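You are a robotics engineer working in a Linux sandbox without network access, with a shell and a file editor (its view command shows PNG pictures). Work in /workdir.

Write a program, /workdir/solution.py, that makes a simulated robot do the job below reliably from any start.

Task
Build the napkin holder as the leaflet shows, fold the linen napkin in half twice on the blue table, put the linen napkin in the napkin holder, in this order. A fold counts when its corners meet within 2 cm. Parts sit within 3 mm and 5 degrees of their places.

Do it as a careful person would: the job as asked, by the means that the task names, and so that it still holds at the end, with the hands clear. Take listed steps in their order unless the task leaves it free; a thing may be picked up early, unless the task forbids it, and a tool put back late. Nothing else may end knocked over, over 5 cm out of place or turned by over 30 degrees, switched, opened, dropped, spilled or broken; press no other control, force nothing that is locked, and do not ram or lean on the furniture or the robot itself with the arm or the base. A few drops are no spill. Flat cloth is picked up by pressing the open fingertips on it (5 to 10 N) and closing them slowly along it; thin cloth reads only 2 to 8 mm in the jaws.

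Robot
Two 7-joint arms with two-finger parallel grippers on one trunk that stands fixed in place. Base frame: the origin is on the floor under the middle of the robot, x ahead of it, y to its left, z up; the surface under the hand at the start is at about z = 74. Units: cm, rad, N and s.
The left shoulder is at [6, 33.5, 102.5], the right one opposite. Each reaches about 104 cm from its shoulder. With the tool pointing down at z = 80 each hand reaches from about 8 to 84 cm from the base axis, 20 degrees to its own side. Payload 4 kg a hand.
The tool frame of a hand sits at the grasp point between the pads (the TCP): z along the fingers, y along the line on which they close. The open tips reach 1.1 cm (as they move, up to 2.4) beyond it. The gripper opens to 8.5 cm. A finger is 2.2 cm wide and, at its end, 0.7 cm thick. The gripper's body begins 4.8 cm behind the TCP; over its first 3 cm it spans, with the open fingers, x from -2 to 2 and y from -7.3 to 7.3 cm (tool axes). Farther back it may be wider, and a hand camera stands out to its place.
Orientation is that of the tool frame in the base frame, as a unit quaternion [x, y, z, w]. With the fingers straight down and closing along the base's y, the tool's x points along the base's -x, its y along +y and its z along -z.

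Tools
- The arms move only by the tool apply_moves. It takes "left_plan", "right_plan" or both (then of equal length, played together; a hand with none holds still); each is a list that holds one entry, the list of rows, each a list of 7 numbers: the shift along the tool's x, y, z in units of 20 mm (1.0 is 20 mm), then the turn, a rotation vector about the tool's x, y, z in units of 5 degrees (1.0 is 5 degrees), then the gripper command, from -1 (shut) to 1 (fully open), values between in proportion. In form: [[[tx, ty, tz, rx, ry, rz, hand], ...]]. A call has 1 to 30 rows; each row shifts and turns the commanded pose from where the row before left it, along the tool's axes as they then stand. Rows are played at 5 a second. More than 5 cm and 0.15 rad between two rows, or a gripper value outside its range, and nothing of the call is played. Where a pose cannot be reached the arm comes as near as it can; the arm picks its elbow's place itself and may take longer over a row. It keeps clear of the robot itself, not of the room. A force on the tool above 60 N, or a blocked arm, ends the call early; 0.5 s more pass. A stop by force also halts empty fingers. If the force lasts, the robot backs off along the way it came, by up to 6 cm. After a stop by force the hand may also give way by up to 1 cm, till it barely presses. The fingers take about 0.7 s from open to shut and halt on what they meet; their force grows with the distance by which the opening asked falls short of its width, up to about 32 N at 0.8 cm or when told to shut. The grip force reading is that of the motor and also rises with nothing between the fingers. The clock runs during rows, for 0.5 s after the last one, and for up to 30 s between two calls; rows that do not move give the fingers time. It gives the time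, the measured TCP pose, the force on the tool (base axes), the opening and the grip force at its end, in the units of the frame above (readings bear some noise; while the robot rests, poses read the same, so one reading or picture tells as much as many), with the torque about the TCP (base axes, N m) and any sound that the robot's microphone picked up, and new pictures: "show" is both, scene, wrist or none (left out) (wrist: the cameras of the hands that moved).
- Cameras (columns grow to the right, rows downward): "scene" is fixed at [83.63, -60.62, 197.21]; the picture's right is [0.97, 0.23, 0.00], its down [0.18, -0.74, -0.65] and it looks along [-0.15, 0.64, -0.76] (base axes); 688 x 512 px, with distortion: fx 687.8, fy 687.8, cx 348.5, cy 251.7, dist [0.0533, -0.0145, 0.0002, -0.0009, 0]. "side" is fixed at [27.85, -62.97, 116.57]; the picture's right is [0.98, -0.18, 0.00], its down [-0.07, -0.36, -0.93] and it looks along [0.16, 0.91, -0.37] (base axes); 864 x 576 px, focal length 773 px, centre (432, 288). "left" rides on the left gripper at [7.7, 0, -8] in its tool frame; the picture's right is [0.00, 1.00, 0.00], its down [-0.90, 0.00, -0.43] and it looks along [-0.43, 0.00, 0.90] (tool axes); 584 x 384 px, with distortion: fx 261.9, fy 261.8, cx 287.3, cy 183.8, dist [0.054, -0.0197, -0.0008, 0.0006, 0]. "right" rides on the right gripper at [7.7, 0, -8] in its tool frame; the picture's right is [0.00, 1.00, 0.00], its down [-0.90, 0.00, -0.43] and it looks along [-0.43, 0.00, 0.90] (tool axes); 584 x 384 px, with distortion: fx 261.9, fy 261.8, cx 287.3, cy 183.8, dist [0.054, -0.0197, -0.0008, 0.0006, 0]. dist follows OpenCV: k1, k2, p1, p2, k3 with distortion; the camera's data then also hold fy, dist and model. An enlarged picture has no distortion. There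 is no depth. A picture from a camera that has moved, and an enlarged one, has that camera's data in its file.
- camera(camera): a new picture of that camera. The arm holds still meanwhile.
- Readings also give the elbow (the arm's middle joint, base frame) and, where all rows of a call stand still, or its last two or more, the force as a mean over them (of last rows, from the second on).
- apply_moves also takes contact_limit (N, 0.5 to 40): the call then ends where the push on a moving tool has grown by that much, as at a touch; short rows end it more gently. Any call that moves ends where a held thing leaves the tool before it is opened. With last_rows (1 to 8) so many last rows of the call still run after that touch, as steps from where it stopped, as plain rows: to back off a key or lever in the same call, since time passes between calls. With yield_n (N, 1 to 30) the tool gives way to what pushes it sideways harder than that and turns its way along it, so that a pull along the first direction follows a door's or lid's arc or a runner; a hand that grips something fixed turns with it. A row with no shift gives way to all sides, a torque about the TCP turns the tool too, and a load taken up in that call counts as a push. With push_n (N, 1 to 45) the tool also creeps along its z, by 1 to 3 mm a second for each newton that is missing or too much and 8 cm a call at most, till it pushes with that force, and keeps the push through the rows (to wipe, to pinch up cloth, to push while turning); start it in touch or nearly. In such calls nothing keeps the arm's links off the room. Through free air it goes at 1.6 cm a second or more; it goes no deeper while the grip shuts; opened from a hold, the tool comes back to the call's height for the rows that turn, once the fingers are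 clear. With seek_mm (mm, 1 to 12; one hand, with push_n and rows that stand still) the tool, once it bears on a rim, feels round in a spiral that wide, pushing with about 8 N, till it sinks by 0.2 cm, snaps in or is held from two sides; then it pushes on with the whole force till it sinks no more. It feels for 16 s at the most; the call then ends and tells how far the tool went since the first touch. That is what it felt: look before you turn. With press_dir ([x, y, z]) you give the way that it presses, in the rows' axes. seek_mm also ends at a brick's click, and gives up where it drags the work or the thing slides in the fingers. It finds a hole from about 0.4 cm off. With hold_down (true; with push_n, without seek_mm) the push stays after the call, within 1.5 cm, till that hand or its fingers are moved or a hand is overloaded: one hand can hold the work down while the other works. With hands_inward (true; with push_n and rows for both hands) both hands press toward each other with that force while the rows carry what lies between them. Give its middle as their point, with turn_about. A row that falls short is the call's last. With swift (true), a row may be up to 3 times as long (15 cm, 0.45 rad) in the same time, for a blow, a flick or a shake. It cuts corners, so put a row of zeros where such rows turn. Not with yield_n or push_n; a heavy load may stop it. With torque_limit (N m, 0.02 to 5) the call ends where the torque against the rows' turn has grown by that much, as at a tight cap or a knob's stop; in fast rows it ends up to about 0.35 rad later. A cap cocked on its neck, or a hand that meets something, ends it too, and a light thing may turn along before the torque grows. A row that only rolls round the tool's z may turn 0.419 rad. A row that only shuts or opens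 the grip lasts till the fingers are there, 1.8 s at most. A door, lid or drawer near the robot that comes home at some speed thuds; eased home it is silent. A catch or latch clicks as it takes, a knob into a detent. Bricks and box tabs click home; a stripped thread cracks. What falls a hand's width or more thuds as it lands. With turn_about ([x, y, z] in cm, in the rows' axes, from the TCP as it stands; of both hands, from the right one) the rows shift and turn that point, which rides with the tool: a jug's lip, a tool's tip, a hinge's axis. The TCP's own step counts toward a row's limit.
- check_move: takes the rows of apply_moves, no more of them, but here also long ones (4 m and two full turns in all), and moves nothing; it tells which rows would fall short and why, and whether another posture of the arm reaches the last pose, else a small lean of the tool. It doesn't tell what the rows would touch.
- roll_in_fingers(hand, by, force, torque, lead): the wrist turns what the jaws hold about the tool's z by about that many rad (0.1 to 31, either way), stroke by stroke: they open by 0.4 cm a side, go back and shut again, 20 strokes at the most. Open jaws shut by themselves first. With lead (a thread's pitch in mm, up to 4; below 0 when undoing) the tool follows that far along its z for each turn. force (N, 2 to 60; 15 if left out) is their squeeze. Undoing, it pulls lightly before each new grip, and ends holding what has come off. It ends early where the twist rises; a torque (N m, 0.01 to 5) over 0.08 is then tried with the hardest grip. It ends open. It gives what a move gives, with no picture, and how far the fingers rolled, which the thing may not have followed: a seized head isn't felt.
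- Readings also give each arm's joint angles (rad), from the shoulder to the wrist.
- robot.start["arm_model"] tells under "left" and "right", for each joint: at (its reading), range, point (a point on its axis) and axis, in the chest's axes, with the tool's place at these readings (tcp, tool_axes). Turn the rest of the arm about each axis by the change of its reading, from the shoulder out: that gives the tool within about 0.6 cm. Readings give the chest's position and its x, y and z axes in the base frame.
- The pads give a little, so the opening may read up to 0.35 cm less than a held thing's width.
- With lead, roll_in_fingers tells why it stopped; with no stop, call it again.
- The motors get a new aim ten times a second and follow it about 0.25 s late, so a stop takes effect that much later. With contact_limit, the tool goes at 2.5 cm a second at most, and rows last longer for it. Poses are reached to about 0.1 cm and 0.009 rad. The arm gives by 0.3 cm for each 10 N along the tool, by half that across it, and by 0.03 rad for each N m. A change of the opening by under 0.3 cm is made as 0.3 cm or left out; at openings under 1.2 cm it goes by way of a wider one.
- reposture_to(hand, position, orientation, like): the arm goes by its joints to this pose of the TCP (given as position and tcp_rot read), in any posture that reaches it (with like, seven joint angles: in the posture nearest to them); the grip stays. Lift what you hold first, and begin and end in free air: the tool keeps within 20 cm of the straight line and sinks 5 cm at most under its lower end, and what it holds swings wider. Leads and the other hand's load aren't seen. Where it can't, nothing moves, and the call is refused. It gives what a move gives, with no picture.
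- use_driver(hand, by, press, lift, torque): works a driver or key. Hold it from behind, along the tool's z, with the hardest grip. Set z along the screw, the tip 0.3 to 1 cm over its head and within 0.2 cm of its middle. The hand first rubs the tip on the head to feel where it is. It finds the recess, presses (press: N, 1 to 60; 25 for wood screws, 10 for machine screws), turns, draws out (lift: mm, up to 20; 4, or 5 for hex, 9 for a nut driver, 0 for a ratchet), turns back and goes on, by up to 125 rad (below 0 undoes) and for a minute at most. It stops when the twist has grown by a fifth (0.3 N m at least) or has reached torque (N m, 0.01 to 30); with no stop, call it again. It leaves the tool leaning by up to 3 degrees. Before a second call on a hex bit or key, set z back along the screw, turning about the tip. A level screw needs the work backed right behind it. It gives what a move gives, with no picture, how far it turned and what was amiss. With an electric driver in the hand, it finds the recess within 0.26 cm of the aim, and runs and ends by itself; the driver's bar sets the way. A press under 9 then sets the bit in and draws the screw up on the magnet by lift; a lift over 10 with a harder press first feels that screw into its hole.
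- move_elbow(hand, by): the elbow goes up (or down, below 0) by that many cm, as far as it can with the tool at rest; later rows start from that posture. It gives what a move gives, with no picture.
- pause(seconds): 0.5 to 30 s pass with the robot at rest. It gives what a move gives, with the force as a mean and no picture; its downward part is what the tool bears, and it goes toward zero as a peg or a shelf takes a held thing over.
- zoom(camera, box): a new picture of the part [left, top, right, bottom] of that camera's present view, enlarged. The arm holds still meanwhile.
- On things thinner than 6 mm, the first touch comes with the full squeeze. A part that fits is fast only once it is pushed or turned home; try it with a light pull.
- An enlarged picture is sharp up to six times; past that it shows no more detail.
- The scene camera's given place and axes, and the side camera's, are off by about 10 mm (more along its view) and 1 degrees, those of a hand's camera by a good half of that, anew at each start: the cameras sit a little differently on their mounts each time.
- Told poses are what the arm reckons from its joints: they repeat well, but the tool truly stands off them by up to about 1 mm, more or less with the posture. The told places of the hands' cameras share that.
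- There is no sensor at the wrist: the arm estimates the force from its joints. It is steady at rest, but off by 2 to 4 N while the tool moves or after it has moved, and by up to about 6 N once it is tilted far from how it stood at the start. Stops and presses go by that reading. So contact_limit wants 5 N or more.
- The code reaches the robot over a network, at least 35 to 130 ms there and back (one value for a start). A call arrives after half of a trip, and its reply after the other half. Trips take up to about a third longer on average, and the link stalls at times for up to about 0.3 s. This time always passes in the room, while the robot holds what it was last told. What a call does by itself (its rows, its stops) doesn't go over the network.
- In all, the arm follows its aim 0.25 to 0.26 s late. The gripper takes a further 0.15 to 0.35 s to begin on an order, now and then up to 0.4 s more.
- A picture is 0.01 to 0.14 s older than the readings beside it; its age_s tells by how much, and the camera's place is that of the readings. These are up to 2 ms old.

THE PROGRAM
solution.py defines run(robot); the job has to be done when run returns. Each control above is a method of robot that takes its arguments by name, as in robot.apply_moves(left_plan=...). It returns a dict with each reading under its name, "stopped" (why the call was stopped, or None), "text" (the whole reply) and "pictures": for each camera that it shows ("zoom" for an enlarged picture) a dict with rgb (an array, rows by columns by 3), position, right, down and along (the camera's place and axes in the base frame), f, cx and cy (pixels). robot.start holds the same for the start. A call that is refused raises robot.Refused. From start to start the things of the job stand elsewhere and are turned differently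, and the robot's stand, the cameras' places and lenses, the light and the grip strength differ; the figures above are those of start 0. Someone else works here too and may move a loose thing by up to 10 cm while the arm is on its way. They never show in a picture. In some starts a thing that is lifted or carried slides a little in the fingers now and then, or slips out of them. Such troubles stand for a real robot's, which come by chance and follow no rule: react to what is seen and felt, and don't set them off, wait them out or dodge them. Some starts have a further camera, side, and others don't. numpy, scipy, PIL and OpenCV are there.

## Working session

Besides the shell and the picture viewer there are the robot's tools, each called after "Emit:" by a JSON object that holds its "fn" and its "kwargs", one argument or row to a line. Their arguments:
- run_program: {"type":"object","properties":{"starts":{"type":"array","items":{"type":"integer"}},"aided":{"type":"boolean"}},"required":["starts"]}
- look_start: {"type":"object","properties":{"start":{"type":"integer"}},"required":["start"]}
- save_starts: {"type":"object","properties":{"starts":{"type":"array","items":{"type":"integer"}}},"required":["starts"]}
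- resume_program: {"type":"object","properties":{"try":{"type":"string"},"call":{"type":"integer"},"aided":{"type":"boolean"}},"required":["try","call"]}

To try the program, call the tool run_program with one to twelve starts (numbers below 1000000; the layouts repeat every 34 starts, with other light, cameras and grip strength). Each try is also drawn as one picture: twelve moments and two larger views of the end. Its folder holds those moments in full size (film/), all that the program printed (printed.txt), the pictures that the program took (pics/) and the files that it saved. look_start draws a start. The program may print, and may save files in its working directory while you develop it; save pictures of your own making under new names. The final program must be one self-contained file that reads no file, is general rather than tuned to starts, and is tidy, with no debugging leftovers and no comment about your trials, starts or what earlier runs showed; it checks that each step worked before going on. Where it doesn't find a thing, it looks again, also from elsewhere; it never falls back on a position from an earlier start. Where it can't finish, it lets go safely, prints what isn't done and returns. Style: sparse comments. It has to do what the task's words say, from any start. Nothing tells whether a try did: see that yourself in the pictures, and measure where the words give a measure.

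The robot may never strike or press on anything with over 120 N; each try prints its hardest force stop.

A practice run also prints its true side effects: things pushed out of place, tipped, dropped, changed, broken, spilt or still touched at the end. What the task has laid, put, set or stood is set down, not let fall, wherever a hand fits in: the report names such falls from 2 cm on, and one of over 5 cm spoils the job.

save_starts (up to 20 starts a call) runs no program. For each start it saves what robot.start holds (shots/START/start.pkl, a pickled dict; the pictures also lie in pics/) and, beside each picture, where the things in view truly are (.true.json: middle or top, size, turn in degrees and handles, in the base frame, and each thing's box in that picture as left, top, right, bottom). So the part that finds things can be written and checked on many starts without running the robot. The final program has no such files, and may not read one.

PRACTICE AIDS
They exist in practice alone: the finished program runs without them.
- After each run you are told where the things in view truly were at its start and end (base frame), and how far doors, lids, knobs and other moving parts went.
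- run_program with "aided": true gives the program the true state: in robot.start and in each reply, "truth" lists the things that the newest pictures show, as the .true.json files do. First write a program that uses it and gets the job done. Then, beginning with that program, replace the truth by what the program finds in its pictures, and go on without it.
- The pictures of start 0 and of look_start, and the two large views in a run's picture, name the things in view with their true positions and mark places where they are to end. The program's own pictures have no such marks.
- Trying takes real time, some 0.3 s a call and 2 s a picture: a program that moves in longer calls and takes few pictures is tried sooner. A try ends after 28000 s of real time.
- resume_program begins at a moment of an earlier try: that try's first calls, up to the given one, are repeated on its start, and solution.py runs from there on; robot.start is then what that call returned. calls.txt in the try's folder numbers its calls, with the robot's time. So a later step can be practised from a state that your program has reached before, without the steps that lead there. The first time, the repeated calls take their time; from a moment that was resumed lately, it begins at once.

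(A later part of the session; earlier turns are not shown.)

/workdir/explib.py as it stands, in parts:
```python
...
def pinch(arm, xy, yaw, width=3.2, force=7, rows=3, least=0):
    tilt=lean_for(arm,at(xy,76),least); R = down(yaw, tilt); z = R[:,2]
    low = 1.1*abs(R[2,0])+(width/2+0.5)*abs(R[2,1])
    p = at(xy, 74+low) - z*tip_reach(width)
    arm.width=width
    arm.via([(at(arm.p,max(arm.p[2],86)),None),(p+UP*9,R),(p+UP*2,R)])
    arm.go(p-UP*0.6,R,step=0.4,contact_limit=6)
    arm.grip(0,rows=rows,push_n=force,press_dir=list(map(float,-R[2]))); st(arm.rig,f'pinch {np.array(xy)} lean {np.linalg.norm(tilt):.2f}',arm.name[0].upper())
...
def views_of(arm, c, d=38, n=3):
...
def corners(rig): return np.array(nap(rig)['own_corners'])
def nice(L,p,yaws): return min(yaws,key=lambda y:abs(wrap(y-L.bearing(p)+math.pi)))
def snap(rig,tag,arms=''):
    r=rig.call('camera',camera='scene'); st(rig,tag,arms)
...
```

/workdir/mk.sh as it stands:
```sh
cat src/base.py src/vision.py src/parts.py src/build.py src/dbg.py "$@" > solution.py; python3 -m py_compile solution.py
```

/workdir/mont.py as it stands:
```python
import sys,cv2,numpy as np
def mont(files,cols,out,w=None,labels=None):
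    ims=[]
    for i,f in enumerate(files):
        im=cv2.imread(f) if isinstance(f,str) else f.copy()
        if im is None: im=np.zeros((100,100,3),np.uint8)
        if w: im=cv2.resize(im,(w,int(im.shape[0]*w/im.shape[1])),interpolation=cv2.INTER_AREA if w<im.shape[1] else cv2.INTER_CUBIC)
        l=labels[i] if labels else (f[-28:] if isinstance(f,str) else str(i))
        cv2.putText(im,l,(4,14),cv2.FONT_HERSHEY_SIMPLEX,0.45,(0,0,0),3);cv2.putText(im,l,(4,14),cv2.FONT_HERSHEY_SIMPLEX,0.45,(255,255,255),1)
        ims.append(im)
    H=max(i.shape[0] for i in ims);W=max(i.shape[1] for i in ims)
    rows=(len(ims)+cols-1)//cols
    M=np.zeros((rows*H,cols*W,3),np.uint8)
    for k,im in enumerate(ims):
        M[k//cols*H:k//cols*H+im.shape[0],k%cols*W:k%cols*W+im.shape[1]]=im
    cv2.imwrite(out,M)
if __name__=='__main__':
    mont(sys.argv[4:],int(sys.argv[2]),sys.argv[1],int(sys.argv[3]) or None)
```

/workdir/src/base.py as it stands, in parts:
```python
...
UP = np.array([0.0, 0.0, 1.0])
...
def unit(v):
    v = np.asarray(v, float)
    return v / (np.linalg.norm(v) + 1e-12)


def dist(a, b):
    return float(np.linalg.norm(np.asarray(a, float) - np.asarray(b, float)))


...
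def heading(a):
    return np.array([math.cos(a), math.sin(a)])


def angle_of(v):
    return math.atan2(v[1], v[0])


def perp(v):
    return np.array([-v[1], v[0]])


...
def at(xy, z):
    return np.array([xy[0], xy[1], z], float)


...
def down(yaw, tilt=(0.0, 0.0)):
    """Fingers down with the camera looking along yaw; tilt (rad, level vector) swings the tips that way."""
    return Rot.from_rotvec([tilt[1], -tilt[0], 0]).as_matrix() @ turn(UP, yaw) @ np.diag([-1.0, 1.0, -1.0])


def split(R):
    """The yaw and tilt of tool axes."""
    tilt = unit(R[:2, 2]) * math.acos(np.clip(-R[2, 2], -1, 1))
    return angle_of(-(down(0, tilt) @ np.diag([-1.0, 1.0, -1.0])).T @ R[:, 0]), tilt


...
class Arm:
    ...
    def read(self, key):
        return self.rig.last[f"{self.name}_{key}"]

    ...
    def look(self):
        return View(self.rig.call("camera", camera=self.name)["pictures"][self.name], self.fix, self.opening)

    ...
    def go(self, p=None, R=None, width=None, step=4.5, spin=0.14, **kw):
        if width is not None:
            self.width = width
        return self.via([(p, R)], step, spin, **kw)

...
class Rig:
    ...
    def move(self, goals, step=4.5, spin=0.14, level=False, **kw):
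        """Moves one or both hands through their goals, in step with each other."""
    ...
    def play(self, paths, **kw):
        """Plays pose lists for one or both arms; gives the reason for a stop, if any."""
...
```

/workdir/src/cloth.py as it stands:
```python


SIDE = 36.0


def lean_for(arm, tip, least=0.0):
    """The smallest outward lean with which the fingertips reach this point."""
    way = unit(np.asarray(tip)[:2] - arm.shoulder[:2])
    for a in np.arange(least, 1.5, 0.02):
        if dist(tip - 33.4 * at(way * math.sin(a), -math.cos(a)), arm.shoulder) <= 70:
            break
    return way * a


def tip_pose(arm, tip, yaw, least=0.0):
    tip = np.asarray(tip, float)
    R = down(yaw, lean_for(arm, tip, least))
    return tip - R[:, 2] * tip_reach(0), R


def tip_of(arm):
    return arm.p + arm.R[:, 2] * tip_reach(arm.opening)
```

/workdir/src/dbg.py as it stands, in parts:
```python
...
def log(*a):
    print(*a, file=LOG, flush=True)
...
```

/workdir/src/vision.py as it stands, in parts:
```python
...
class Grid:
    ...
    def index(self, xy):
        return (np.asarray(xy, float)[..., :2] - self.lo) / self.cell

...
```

View /workdir/v/a.jpg

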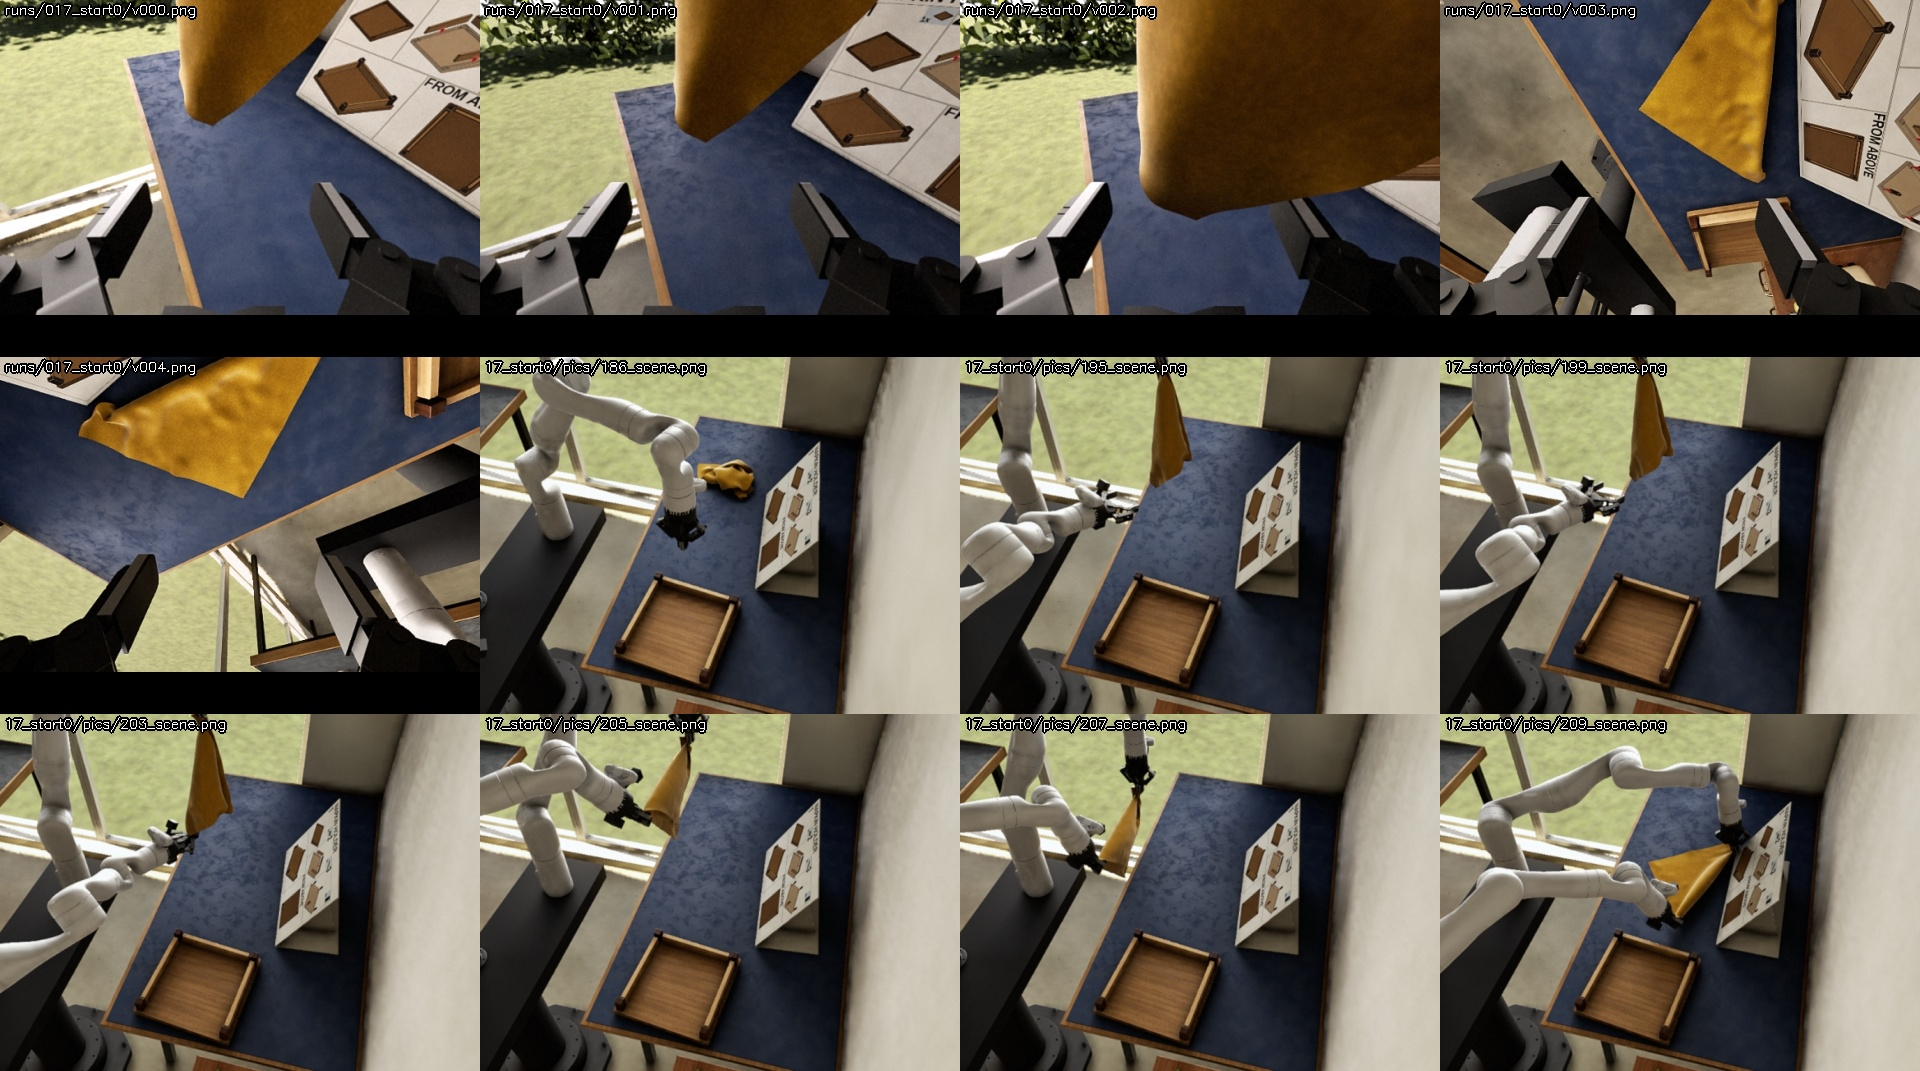

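```bash
cd /workdir; cat >> explib.py <<'E'
def relc(rig,arm,k):
    return arm.R.T@(corners(rig)[k]-tip_of(arm))
def release(rig,arms,width=3.5,away=None):
    rig.play({a:[(a.p,a.R,w) for w in (width/2,width,width)] for a in arms})
    rig.move({a:[(a.p+UP*3,None),(a.p+UP*14-a.R[:,2]*4,None)] for a in arms},step=2.5)
E
cat > exp.py <<'E'
def run(robot):
    rig = Rig(robot); L = rig.left; Rt = rig.right
    near=34.5; y0=26
    snap(rig,'start','LR')
    K=corners(rig); C,D=K[1,:2],K[0,:2]; u=unit(D-C); n=-perp(u)
    dC,dD=unit(u+n*0.5),unit(n-u)
    yl=nice(L,D,[angle_of(dD)+k*math.pi/2 for k in (1,-1)])
    pinch(L,D+dD*1.7,yl,3.6)
    yr=nice(Rt,C,[angle_of(dC)+k*math.pi/2 for k in (1,-1)])
    pinch(Rt,C+dC*1.7,yr,3.6); snap(rig,'pinched','LR'); log(relc(rig,L,0),relc(rig,Rt,1),yl,yr)
    Ln=dist(tip_of(L),tip_of(Rt))-0.3; log('len',Ln)
    def both(c,a,z,yl,yr,least=0.3): return tip_pose(L,at(np.array(c)+heading(a)*Ln,z),yl), tip_pose(Rt,at(c,z),yr,least)
    def run_(ws,step):
        rig.move({L:[w[0] for w in ws],Rt:[w[1] for w in ws]},step=step)
    c=tip_of(Rt)[:2]; a=angle_of(u)
    yl1=nice(L,(40,60),[math.pi/2,-math.pi/2]); log(yl1)
    yl1=-math.pi/2 if math.sin(yl)<0 else math.pi/2
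    run_([both(c,a,86,yl,yr),both((near+16,y0+3),(a+math.pi/2)/2,104,yl1,-math.pi/2-0.3),both((near+8,y0+3),math.pi/2,116,yl1,-math.pi/2-0.2,0.5)],3); snap(rig,'stretched','LR');  log(relc(rig,L,0),relc(rig,Rt,1)); L.look(); Rt.look()
    run_([both((near-4,y0+3),math.pi/2,116,yl1,-math.pi/2-0.2),both((near-4,y0+3),math.pi/2,92,yl1,-math.pi/2-0.2)],3); snap(rig,'low','LR')
    run_([both((near+6,y0+2),math.pi/2,82,yl1,-math.pi/2-0.3),both((near+28,y0+1.5),math.pi/2,77,yl1+0.6,-2.2),both((near+36.5,y0+1.5),math.pi/2,74.8,yl1+0.6,-2.3)],2); snap(rig,'laid','LR'); log(relc(rig,L,0),relc(rig,Rt,1))
    release(rig,(L,Rt)); L.look(); Rt.look()
    Rt.go((36,0,105),down(-2.2))
    views_of(L,np.array([near+18,45.]),46,2); snap(rig,'end','')
E
sh mk.sh src/cloth.py explib.py exp.py; tail -1 runs/017_start0/calls.txt
```

```text
183 316.3 s camera
```

Emit:
{"fn": "resume_program", "kwargs": {
  "try": "017_start0",
  "call": 183,
  "aided": true
}}

```text
start 0: the program ran to its end; ended at 363 s after 26 calls; force stops 0; side effects: none; picture: runs/018_start0/film.png
truly, at the start (base frame, cm): napkin holder middle [56.6, 6.3, 74.9], turned -6.0 degrees; corner post middle [38.2, 51.1, 76.4], turned 84.0 degrees; corner post middle [47.1, 35.6, 76.4], turned -125.0 degrees; corner post middle [53.5, 60.1, 76.4], turned 125.0 degrees; corner post middle [42.2, 47.5, 76.4], turned -111.0 degrees; side slat middle [56.8, 28.4, 75.8], turned -163.0 degrees; side slat middle [47.7, 41.4, 75.8], turned 179.0 degrees; side slat middle [65.4, 47.4, 75.8], turned -89.0 degrees; linen napkin middle [57.0, 71.2, 76.2], its own corners [[57.9, 68.5, 74.6], [64.5, 63.5, 74.9], [65.4, 71.6, 77.6], [42.3, 77.5, 74.2]], 24% lying open; blue table top [68.5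, 49.0, 74.0], turned 180.0 degrees; napkin holder top [56.6, 6.3, 75.8], turned -6.0 degrees
truly, at the end (base frame, cm): napkin holder middle [56.6, 6.3, 74.9], turned -6.0 degrees; corner post middle [43.2, -4.6, 77.0], turned 84.0 degrees; corner post middle [70.1, 17.1, 77.0], turned 174.0 degrees; corner post middle [67.5, -7.2, 77.0], turned 84.0 degrees; corner post middle [45.8, 19.7, 77.0], turned -96.0 degrees; side slat middle [68.7, 4.9, 76.7], turned -96.0 degrees; side slat middle [58.0, 18.4, 76.7], turned 174.0 degrees; side slat middle [44.5, 7.5, 76.7], turned -96.0 degrees; linen napkin middle [46.2, 60.3, 74.0], its own corners [[70.9, 58.7, 75.4], [37.4, 61.7, 74.2], [31.6, 51.8, 64.6], [39.2, 58.0, 74.8]], 34% lying open; blue table top [68.5, 49.0, 74.0], turned 180.0 degrees; napkin holder top [56.6, 6.3, 75.8], turned -6.0 degrees; leaflet middle [85.2, 46.1, 87.3], turned -91.0 degrees
```

```bash
cd /workdir; cut -c1-360 runs/018_start0/log.txt; python3 mont.py v/a.jpg 4 480 runs/018_start0/v00[0-3].png $(ls runs/018_start0/pics/*scene.png | tail -5 | head -4)
```

```text
[316s c1 v-1] start L p=[ 61.64  46.02 109.26] F=[1.9 0.4 0.4] w=8.53 gf=0.1 R p=[ 35.94   0.11 105.06] F=[ 0.9  0.9 -3.4] w=3.53 gf=0.2 nap=[[44.8, 54.9, 74.1], [65.3, 26.0, 74.1], [50.5, 55.0, 74.1], [73.5, 72.1, 75.9]] open=0.54 top=76.7
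[327s c4 v-1] pinch [46.48 54.62] lean 0.00 L p=[46.51 54.67 76.53] F=[ 1.6 -1.1  5.9] w=0.17 gf=31.9 nap=[[46.4, 54.5, 74.0], [63.8, 26.1, 74.1], [50.5, 55.0, 74.1], [73.6, 72.1, 76.0]] open=0.56 top=76.9
[334s c7 v-1] pinch [65.04 27.68] lean 0.48 R p=[64.31 27.04 76.58] F=[-0.8  2.  -0.2] w=0.0 gf=23.7 nap=[[46.4, 54.5, 74.1], [63.5, 27.6, 74.0], [50.5, 55.1, 74.1], [73.6, 72.1, 76.0]] open=0.55 top=76.9
[334s c8 v-1] pinched L p=[46.49 54.67 76.55] F=[ 1.7 -0.8  1. ] w=0.17 gf=30.8 R p=[64.31 27.04 76.58] F=[-0.8  2.  -0.2] w=0.0 gf=23.7 nap=[[46.4, 54.5, 74.1], [63.5, 27.6, 74.0], [50.5, 55.1, 74.1], [73.6, 72.1, 76.0]] open=0.55 top=76.9
[-0.19 -0.07 -0.  ] [-1.66  0.03 -0.24] -1.739225832333057 3.294913702448275
len 32.34328558219299
-1.5707963267948966
[339s c10 v-1] stretched L p=[ 42.31  61.38 118.36] F=[2.1 1.1 0.9] w=0.17 gf=31.8 R p=[ 41.97  27.73 117.98] F=[-0.4  0.9 -2.8] w=0.0 gf=23.7 nap=[[42.3, 61.2, 115.9], [42.9, 59.6, 82.1], [48.3, 61.4, 74.1], [39.1, 58.0, 85.1]] open=0.1 top=116.8
[-0.19 -0.01  0.01] [ 10.27 -12.41  42.77]
[343s c14 v1] low L p=[30.54 61.25 94.42] F=[0.9 0.4 1.6] w=0.17 gf=31.6 R p=[30.33 28.37 94.26] F=[-0.5 -0.4  0. ] w=0.0 gf=23.4 nap=[[30.5, 61.0, 91.9], [29.2, 59.3, 58.2], [32.6, 56.7, 44.5], [24.8, 60.4, 61.1]] open=0.09 top=92.9
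[348s c16 v1] laid L p=[71.04 59.74 77.23] F=[2.3 0.3 1.4] w=0.17 gf=32.1 R p=[69.99 26.52 76.94] F=[ 0.2  3.5 -1.1] w=0.0 gf=23.8 nap=[[71.1, 59.7, 74.7], [37.4, 61.7, 74.2], [31.0, 51.8, 64.8], [39.2, 58.0, 74.8]] open=0.34 top=76.2
[-0.05 -0.01  0.08] [  3.22 -47.87  -0.07]
[363s c26 v5] end nap=[[70.9, 58.7, 75.4], [37.4, 61.7, 74.2], [31.6, 51.8, 64.6], [39.2, 58.0, 74.8]] open=0.34 top=76.2
```

View /workdir/v/a.jpg

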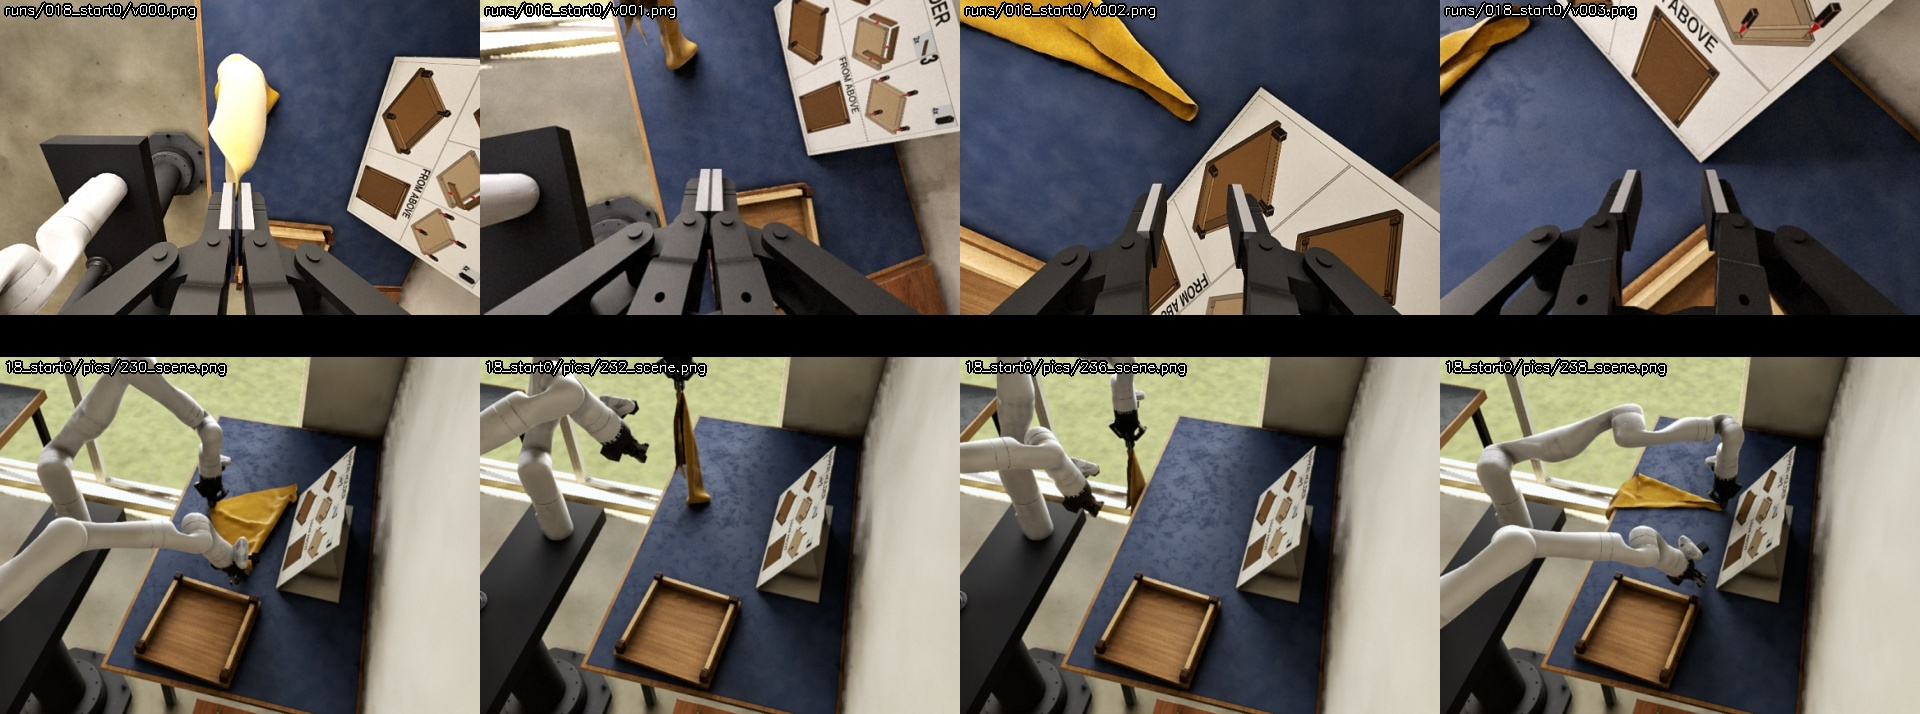

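```bash
cd /workdir; python3 - <<'E'
s=open('exp.py').read()
s=s.replace("    yr=nice(Rt,C,","    snap(rig,'one'); C=corners(rig)[1,:2]; dC=unit(u+n*0.3)\n    yr=nice(Rt,C,")
s=s.replace("    release(rig,(L,Rt)); L.look(); Rt.look()","""    rig.play({a:[(a.p,a.R,w) for w in (1,2,3,3,3,3)] for a in (L,Rt)}); snap(rig,'opened'); L.look(); Rt.look()
    rig.move({a:[(a.p+at(d,0)*5,None)] for a,d in ((L,unit([1,1])),(Rt,unit([1,-0.5])))},step=0.7); snap(rig,'stroked'); L.look(); Rt.look()
    rig.move({a:[(a.p+UP*3,None),(a.p+UP*14-a.R[:,2]*4-[5,0,0],None)] for a in (L,Rt)},step=2.5)""")
s=s.replace("near+36.5","near+33").replace("near+28","near+26")
open('exp.py','w').write(s)
E
sh mk.sh src/cloth.py explib.py exp.py
```

```text
(no output)
```

Emit:
{"fn": "resume_program", "kwargs": {
  "try": "017_start0",
  "call": 183,
  "aided": true
}}

```text
start 0: the program ran to its end; ended at 368 s after 32 calls; force stops 0; side effects: none; picture: runs/019_start0/film.png
truly, at the start (base frame, cm): napkin holder middle [56.6, 6.3, 74.9], turned -6.0 degrees; corner post middle [38.2, 51.1, 76.4], turned 84.0 degrees; corner post middle [47.1, 35.6, 76.4], turned -125.0 degrees; corner post middle [53.5, 60.1, 76.4], turned 125.0 degrees; corner post middle [42.2, 47.5, 76.4], turned -111.0 degrees; side slat middle [56.8, 28.4, 75.8], turned -163.0 degrees; side slat middle [47.7, 41.4, 75.8], turned 179.0 degrees; side slat middle [65.4, 47.4, 75.8], turned -89.0 degrees; linen napkin middle [57.0, 71.2, 76.2], its own corners [[57.9, 68.5, 74.6], [64.5, 63.5, 74.9], [65.4, 71.6, 77.6], [42.3, 77.5, 74.2]], 24% lying open; blue table top [68.5, 49.0, 74.0], turned 180.0 degrees; napkin holder top [56.6, 6.3, 75.8], turned -6.0 degrees
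truly, at the end (base frame, cm): napkin holder middle [56.6, 6.3, 74.9], turned -6.0 degrees; corner post middle [43.2, -4.6, 77.0], turned 84.0 degrees; corner post middle [70.1, 17.1, 77.0], turned 174.0 degrees; corner post middle [67.5, -7.2, 77.0], turned 84.0 degrees; corner post middle [45.8, 19.7, 77.0], turned -96.0 degrees; side slat middle [68.7, 4.9, 76.7], turned -96.0 degrees; side slat middle [58.0, 18.4, 76.7], turned 174.0 degrees; side slat middle [44.5, 7.5, 76.7], turned -96.0 degrees; linen napkin middle [43.1, 59.3, 73.5], its own corners [[67.9, 58.1, 75.2], [33.7, 59.5, 74.6], [32.9, 51.1, 60.7], [35.7, 56.0, 75.0]], 29% lying open; blue table top [68.5, 49.0, 74.0], turned 180.0 degrees; napkin holder top [56.6, 6.3, 75.8], turned -6.0 degrees; leaflet middle [85.2, 46.1, 87.3], turned -91.0 degrees
```

```bash
cd /workdir; cut -c1-360 runs/019_start0/log.txt; python3 mont.py v/a.jpg 4 480 runs/019_start0/v00[0-7].png $(ls runs/019_start0/pics/*scene.png | tail -7 | head -4)
```

```text
[316s c1 v-1] start L p=[ 61.65  46.   109.25] F=[1.9 0.4 0.4] w=8.53 gf=0.0 R p=[ 35.93   0.13 105.04] F=[ 0.9  0.9 -3.4] w=3.53 gf=0.0 nap=[[44.8, 54.9, 74.1], [65.3, 26.0, 74.1], [50.5, 55.0, 74.1], [73.5, 72.1, 75.9]] open=0.54 top=76.7
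[327s c4 v-1] pinch [46.48 54.62] lean 0.00 L p=[46.65 54.63 76.54] F=[ 2.5 -1.7  6.6] w=0.17 gf=31.6 nap=[[46.5, 54.5, 74.0], [63.9, 26.1, 74.1], [50.5, 55.0, 74.1], [73.4, 72.1, 76.0]] open=0.55 top=76.9
[327s c5 v-1] one nap=[[46.5, 54.5, 74.0], [63.9, 26.1, 74.1], [50.5, 55.0, 74.1], [73.4, 72.1, 76.0]] open=0.55 top=76.9
[335s c8 v-1] pinch [63.36 27.71] lean 0.44 R p=[62.72 26.93 76.55] F=[ 1.2 -2.1  3.8] w=0.0 gf=26.2 nap=[[46.5, 54.5, 74.1], [63.5, 26.6, 74.0], [50.5, 55.1, 74.1], [73.4, 72.1, 76.0]] open=0.55 top=76.9
[335s c9 v-1] pinched L p=[46.63 54.62 76.56] F=[ 2.7 -2.   2. ] w=0.17 gf=32.3 R p=[62.72 26.93 76.55] F=[ 1.2 -2.1  3.8] w=0.0 gf=26.2 nap=[[46.5, 54.5, 74.1], [63.5, 26.6, 74.0], [50.5, 55.1, 74.1], [73.4, 72.1, 76.0]] open=0.55 top=76.9
[-0.14 -0.11  0.01] [-0.35  1.09 -0.01] -1.739225832333057 3.4671045169712142
len 31.440344331759903
-1.5707963267948966
[340s c11 v-1] stretched L p=[ 42.54  60.46 118.38] F=[2.5 0.1 1.4] w=0.17 gf=32.3 R p=[ 41.97  28.05 117.82] F=[-0.1  0.7 -2.1] w=0.0 gf=25.5 nap=[[42.5, 60.4, 115.9], [39.8, 56.5, 82.3], [48.5, 61.0, 74.1], [37.2, 55.7, 85.6]] open=0.11 top=116.9
[-0.06 -0.04  0.03] [  7.16 -14.63  40.11]
[343s c15 v1] low L p=[30.51 60.53 94.47] F=[ 1.2 -0.5  1.1] w=0.17 gf=31.7 R p=[30.15 28.39 94.3 ] F=[-1.1  0.1 -2.3] w=0.0 gf=25.6 nap=[[30.4, 60.4, 92.0], [28.8, 58.1, 58.2], [31.7, 57.1, 44.2], [26.5, 58.5, 61.1]] open=0.07 top=92.9
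[349s c17 v1] laid L p=[67.53 58.68 77.41] F=[-0.9 -1.4  0.5] w=0.17 gf=31.7 R p=[66.66 26.51 77.  ] F=[ 0.  -0.2 -1.3] w=0.0 gf=26.0 nap=[[67.5, 58.6, 74.9], [33.7, 59.5, 74.6], [31.9, 50.9, 60.9], [35.8, 56.0, 75.0]] open=0.29 top=76.0
[-0.04 -0.07  0.06] [  1.62 -46.63  -0.62]
[352s c19 v1] opened nap=[[67.4, 57.6, 75.3], [33.7, 59.5, 74.6], [32.9, 51.1, 60.7], [35.7, 56.0, 74.9]] open=0.29 top=76.1
[355s c23 v3] stroked nap=[[67.9, 58.1, 75.2], [33.7, 59.5, 74.6], [32.9, 51.1, 60.7], [35.7, 56.0, 75.0]] open=0.29 top=76.1
[367s c32 v7] end nap=[[67.9, 58.1, 75.2], [33.7, 59.5, 74.6], [32.9, 51.1, 60.7], [35.7, 56.0, 75.0]] open=0.29 top=76.1
```

View /workdir/v/a.jpg

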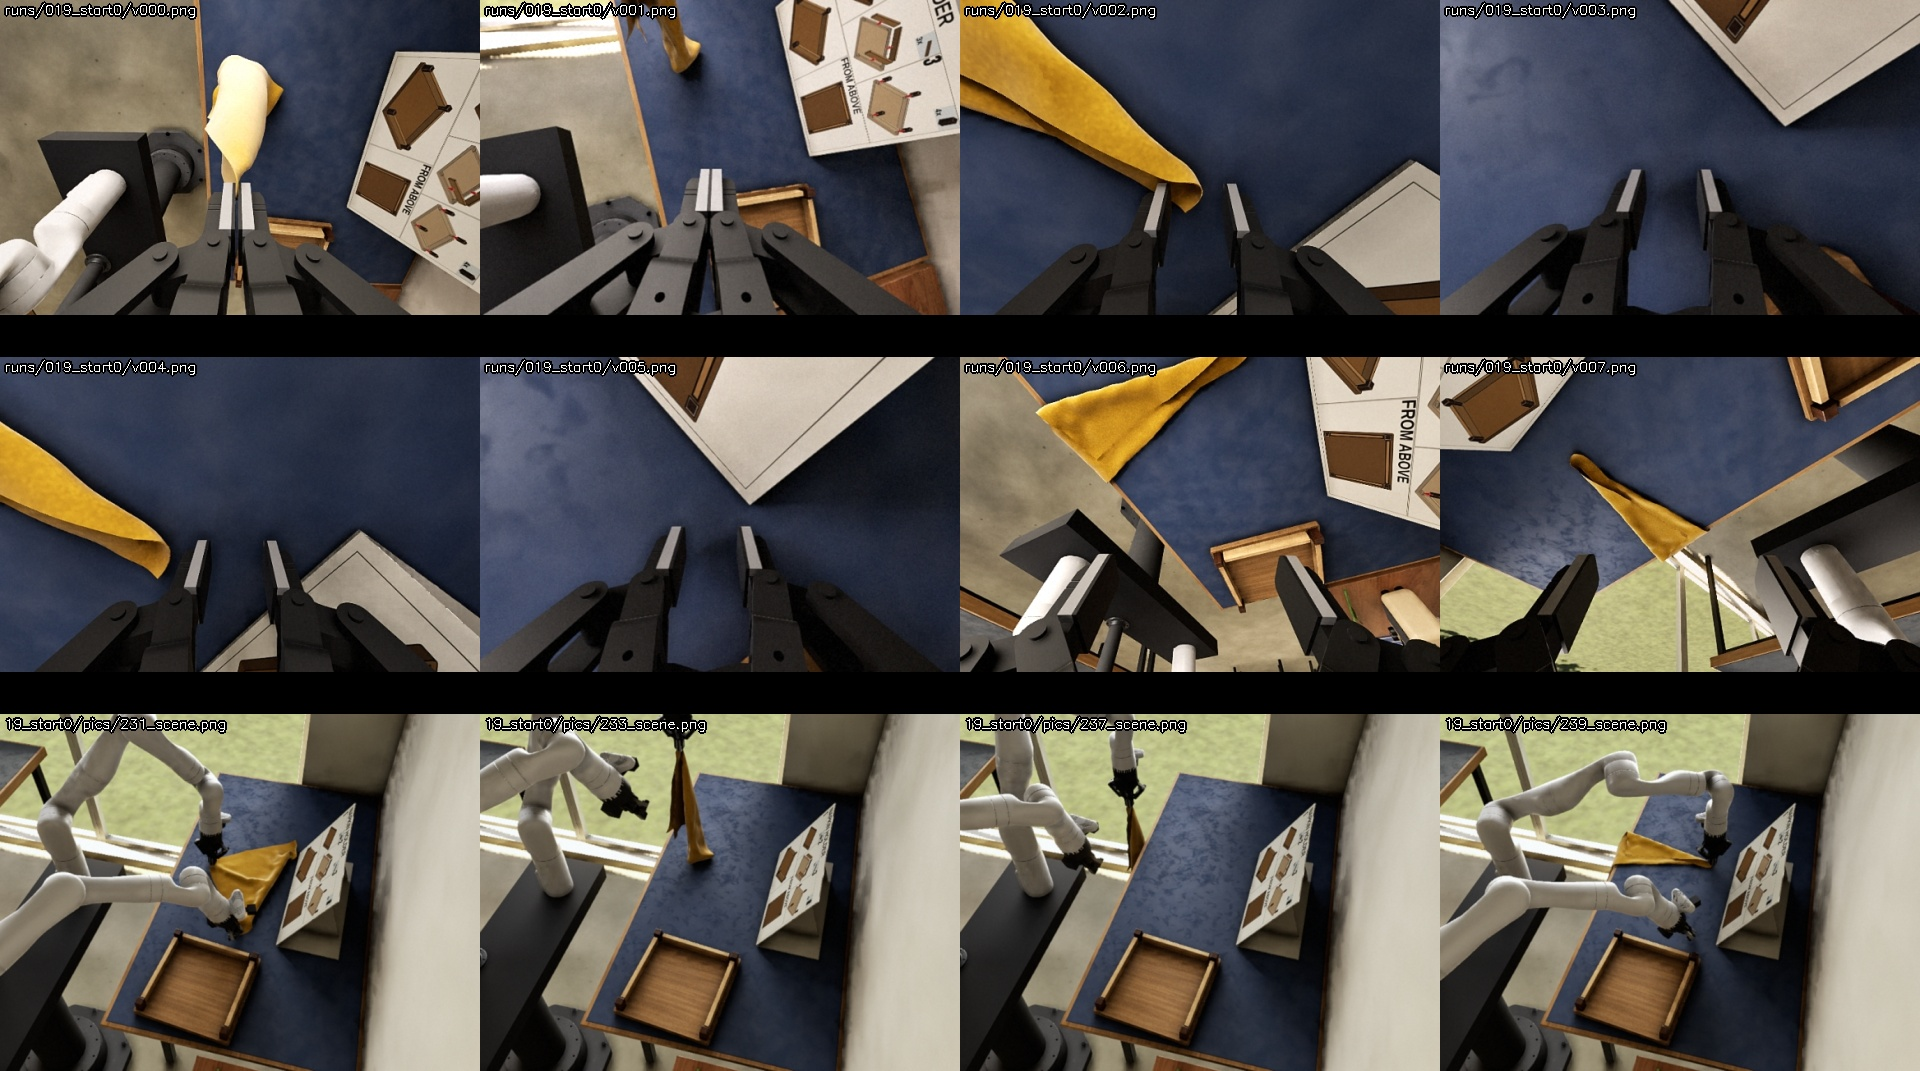

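```bash
cd /workdir; python3 - <<'E'
s=open('exp.py').read()
a=s.index("    K=corners(rig); C,D"); b=s.index("    Ln=")
s=s[:a]+"""    L.width=Rt.width=0
    release(rig,[L]); snap(rig,'rel')
    K=corners(rig); C,D=K[1,:2],K[0,:2]; u=unit(D-C); n=-perp(u)
    dD=unit(n-u)
    yl=nice(L,D,[angle_of(dD)+k*math.pi/2 for k in (1,-1)])
    pinch(L,D+dD*1.7,yl,3.6); yr=split(Rt.R)[0]
    snap(rig,'pinched','LR'); log(relc(rig,L,0),relc(rig,Rt,1),yl,yr)
"""+s[b:]
s=s.replace("tip_of(Rt))-0.3","tip_of(Rt))+0.3")
open('exp.py','w').write(s)
E
sh mk.sh src/cloth.py explib.py exp.py
```

```text
(no output)
```

Emit:
{"fn": "resume_program", "kwargs": {
  "try": "017_start0",
  "call": 176,
  "aided": true
}}

```text
start 0: the program ran to its end; ended at 356 s after 31 calls; force stops 0; side effects: none; picture: runs/020_start0/film.png
truly, at the start (base frame, cm): napkin holder middle [56.6, 6.3, 74.9], turned -6.0 degrees; corner post middle [38.2, 51.1, 76.4], turned 84.0 degrees; corner post middle [47.1, 35.6, 76.4], turned -125.0 degrees; corner post middle [53.5, 60.1, 76.4], turned 125.0 degrees; corner post middle [42.2, 47.5, 76.4], turned -111.0 degrees; side slat middle [56.8, 28.4, 75.8], turned -163.0 degrees; side slat middle [47.7, 41.4, 75.8], turned 179.0 degrees; side slat middle [65.4, 47.4, 75.8], turned -89.0 degrees; linen napkin middle [57.0, 71.2, 76.2], its own corners [[57.9, 68.5, 74.6], [64.5, 63.5, 74.9], [65.4, 71.6, 77.6], [42.3, 77.5, 74.2]], 24% lying open; blue table top [68.5, 49.0, 74.0], turned 180.0 degrees; napkin holder top [56.6, 6.3, 75.8], turned -6.0 degrees
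truly, at the end (base frame, cm): napkin holder middle [56.6, 6.3, 74.9], turned -6.0 degrees; corner post middle [43.2, -4.6, 77.0], turned 84.0 degrees; corner post middle [70.1, 17.1, 77.0], turned 174.0 degrees; corner post middle [67.5, -7.2, 77.0], turned 84.0 degrees; corner post middle [45.8, 19.7, 77.0], turned -96.0 degrees; side slat middle [68.7, 4.9, 76.7], turned -96.0 degrees; side slat middle [58.0, 18.4, 76.7], turned 174.0 degrees; side slat middle [44.5, 7.5, 76.7], turned -96.0 degrees; linen napkin middle [55.5, 39.4, 74.1], its own corners [[64.1, 58.2, 74.2], [72.2, 24.8, 75.2], [43.5, 20.6, 77.3], [34.6, 53.0, 74.1]], 88% lying open; blue table top [68.5, 49.0, 74.0], turned 180.0 degrees; napkin holder top [56.6, 6.3, 75.8], turned -6.0 degrees; leaflet middle [85.2, 46.1, 87.3], turned -91.0 degrees
```

```bash
cd /workdir; cut -c1-360 runs/020_start0/log.txt; python3 mont.py v/a.jpg 4 480 runs/020_start0/v00[0-7].png $(ls runs/020_start0/pics/*scene.png | tail -7 | head -4)
```

```text
[303s c1 v-1] start L p=[73.85 67.05 77.39] F=[ 1.4 -1.7  2.9] w=0.21 gf=8.9 R p=[60.76 28.29 76.99] F=[-1.1  1.8  0. ] w=0.13 gf=31.7 nap=[[44.8, 54.9, 74.1], [59.8, 26.5, 78.1], [50.5, 55.0, 74.1], [70.1, 70.0, 74.3]] open=0.49 top=80.0
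[308s c4 v-1] rel nap=[[44.8, 54.9, 74.1], [59.8, 26.5, 78.1], [50.5, 55.0, 74.1], [73.5, 71.8, 76.1]] open=0.5 top=80.0
[325s c7 v-1] pinch [46.42 54.4 ] lean 0.00 L p=[46.51 54.4  76.55] F=[4.2 1.3 7. ] w=0.21 gf=3.4 nap=[[46.5, 54.6, 74.0], [59.8, 26.5, 78.1], [50.4, 55.0, 74.1], [73.7, 71.6, 76.1]] open=0.51 top=80.0
[325s c8 v-1] pinched L p=[46.51 54.4  76.55] F=[4.2 1.3 7. ] w=0.21 gf=3.4 R p=[60.75 28.29 76.98] F=[-1.6  1.5 -1.6] w=0.13 gf=32.2 nap=[[46.5, 54.6, 74.0], [59.8, 26.5, 78.1], [50.4, 55.0, 74.1], [73.7, 71.6, 76.1]] open=0.51 top=80.0
[ 0.19 -0.09  0.1 ] [-1.38 -0.11 -4.31] -1.8702664461624918 -1.8677157602858254
len 29.678541194329245
-1.5707963267948966
[329s c10 v-1] stretched L p=[ 42.7   58.54 118.15] F=[ 1.5 -1.5  1.6] w=0.21 gf=2.1 R p=[ 41.95  28.   118.03] F=[-0.5  1.8 -2.1] w=0.13 gf=31.9 nap=[[42.7, 58.8, 115.7], [41.2, 26.0, 119.0], [35.2, 29.0, 91.1], [43.6, 56.8, 84.4]] open=0.09 top=121.1
[ 0.26  0.02 -0.  ] [-1.37 -0.07 -4.35]
[332s c14 v1] low L p=[30.56 58.73 94.4 ] F=[ 2.9 -0.1  0.1] w=0.21 gf=3.7 R p=[30.28 28.39 94.41] F=[-1.1 -0.5 -2.5] w=0.13 gf=31.9 nap=[[30.5, 58.9, 91.9], [29.8, 26.5, 95.7], [23.1, 27.5, 66.9], [32.2, 56.0, 59.5]] open=0.12 top=97.3
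[338s c16 v1] laid L p=[67.59 57.2  77.52] F=[0.1 0.9 0.9] w=0.21 gf=3.0 R p=[66.45 26.69 76.86] F=[-1.2  0.7 -1.2] w=0.13 gf=31.6 nap=[[67.4, 57.3, 75.0], [65.0, 25.1, 77.7], [43.4, 20.7, 77.3], [34.6, 53.0, 74.1]] open=0.83 top=79.8
[ 0.19 -0.11  0.07] [-1.41  0.01 -4.28]
[341s c18 v1] opened nap=[[66.3, 56.6, 75.2], [66.8, 26.2, 77.9], [43.4, 20.6, 77.3], [34.6, 53.0, 74.1]] open=0.84 top=78.4
[344s c22 v3] stroked nap=[[64.2, 58.2, 74.2], [71.9, 25.4, 76.7], [43.5, 20.6, 77.3], [34.6, 53.0, 74.1]] open=0.87 top=77.3
[356s c31 v7] end nap=[[64.1, 58.2, 74.2], [72.2, 24.8, 75.2], [43.5, 20.6, 77.3], [34.6, 53.0, 74.1]] open=0.88 top=77.3
```

View /workdir/v/a.jpg

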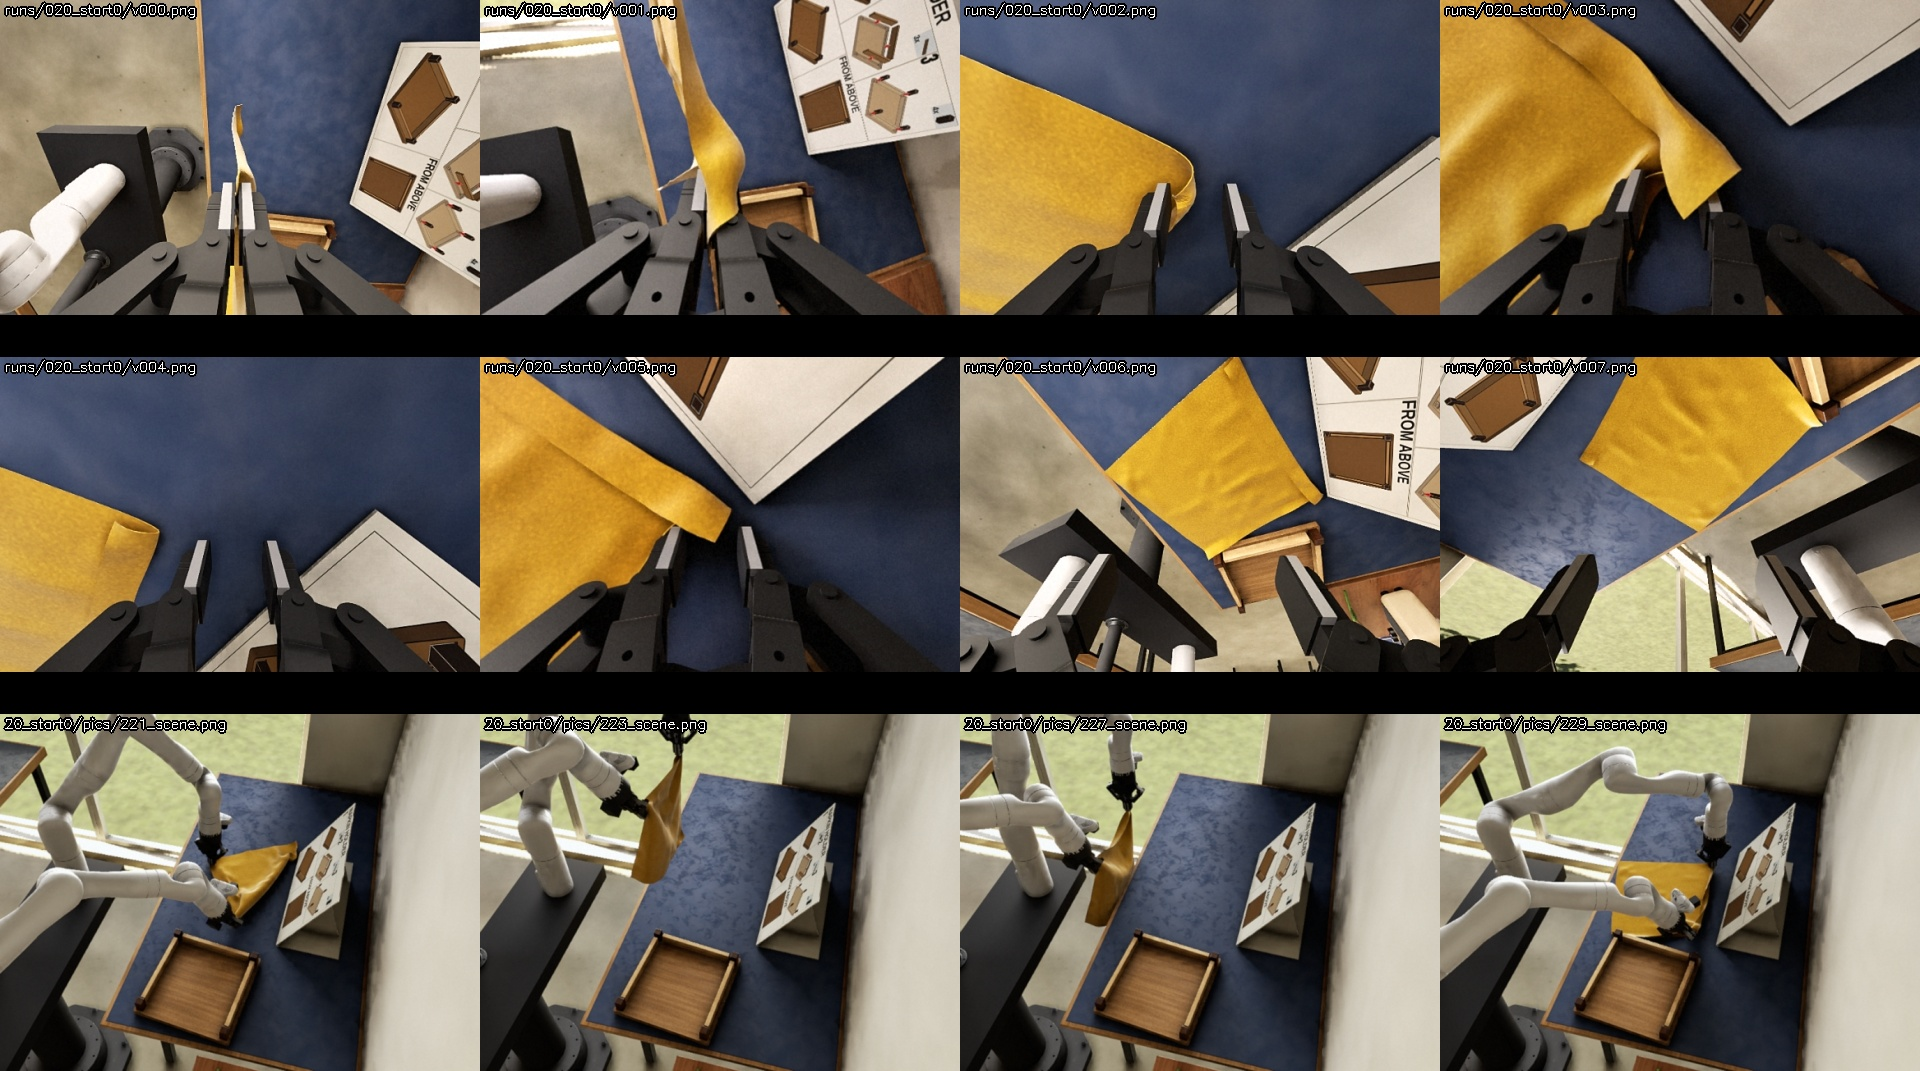

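```bash
cd /workdir; python3 - <<'E'
import cv2
from mont import mont
d='runs/020_start0/'
ims=[cv2.imread(d+'v000.png')[120:300,200:400],cv2.imread(d+'v002.png')[130:310,170:370],cv2.imread(d+'v004.png')[140:320,60:260],cv2.imread(d+'v007.png')[60:180,130:263]]
mont(ims,4,'v/a.jpg',450)
E
```

```text
(no output)
```

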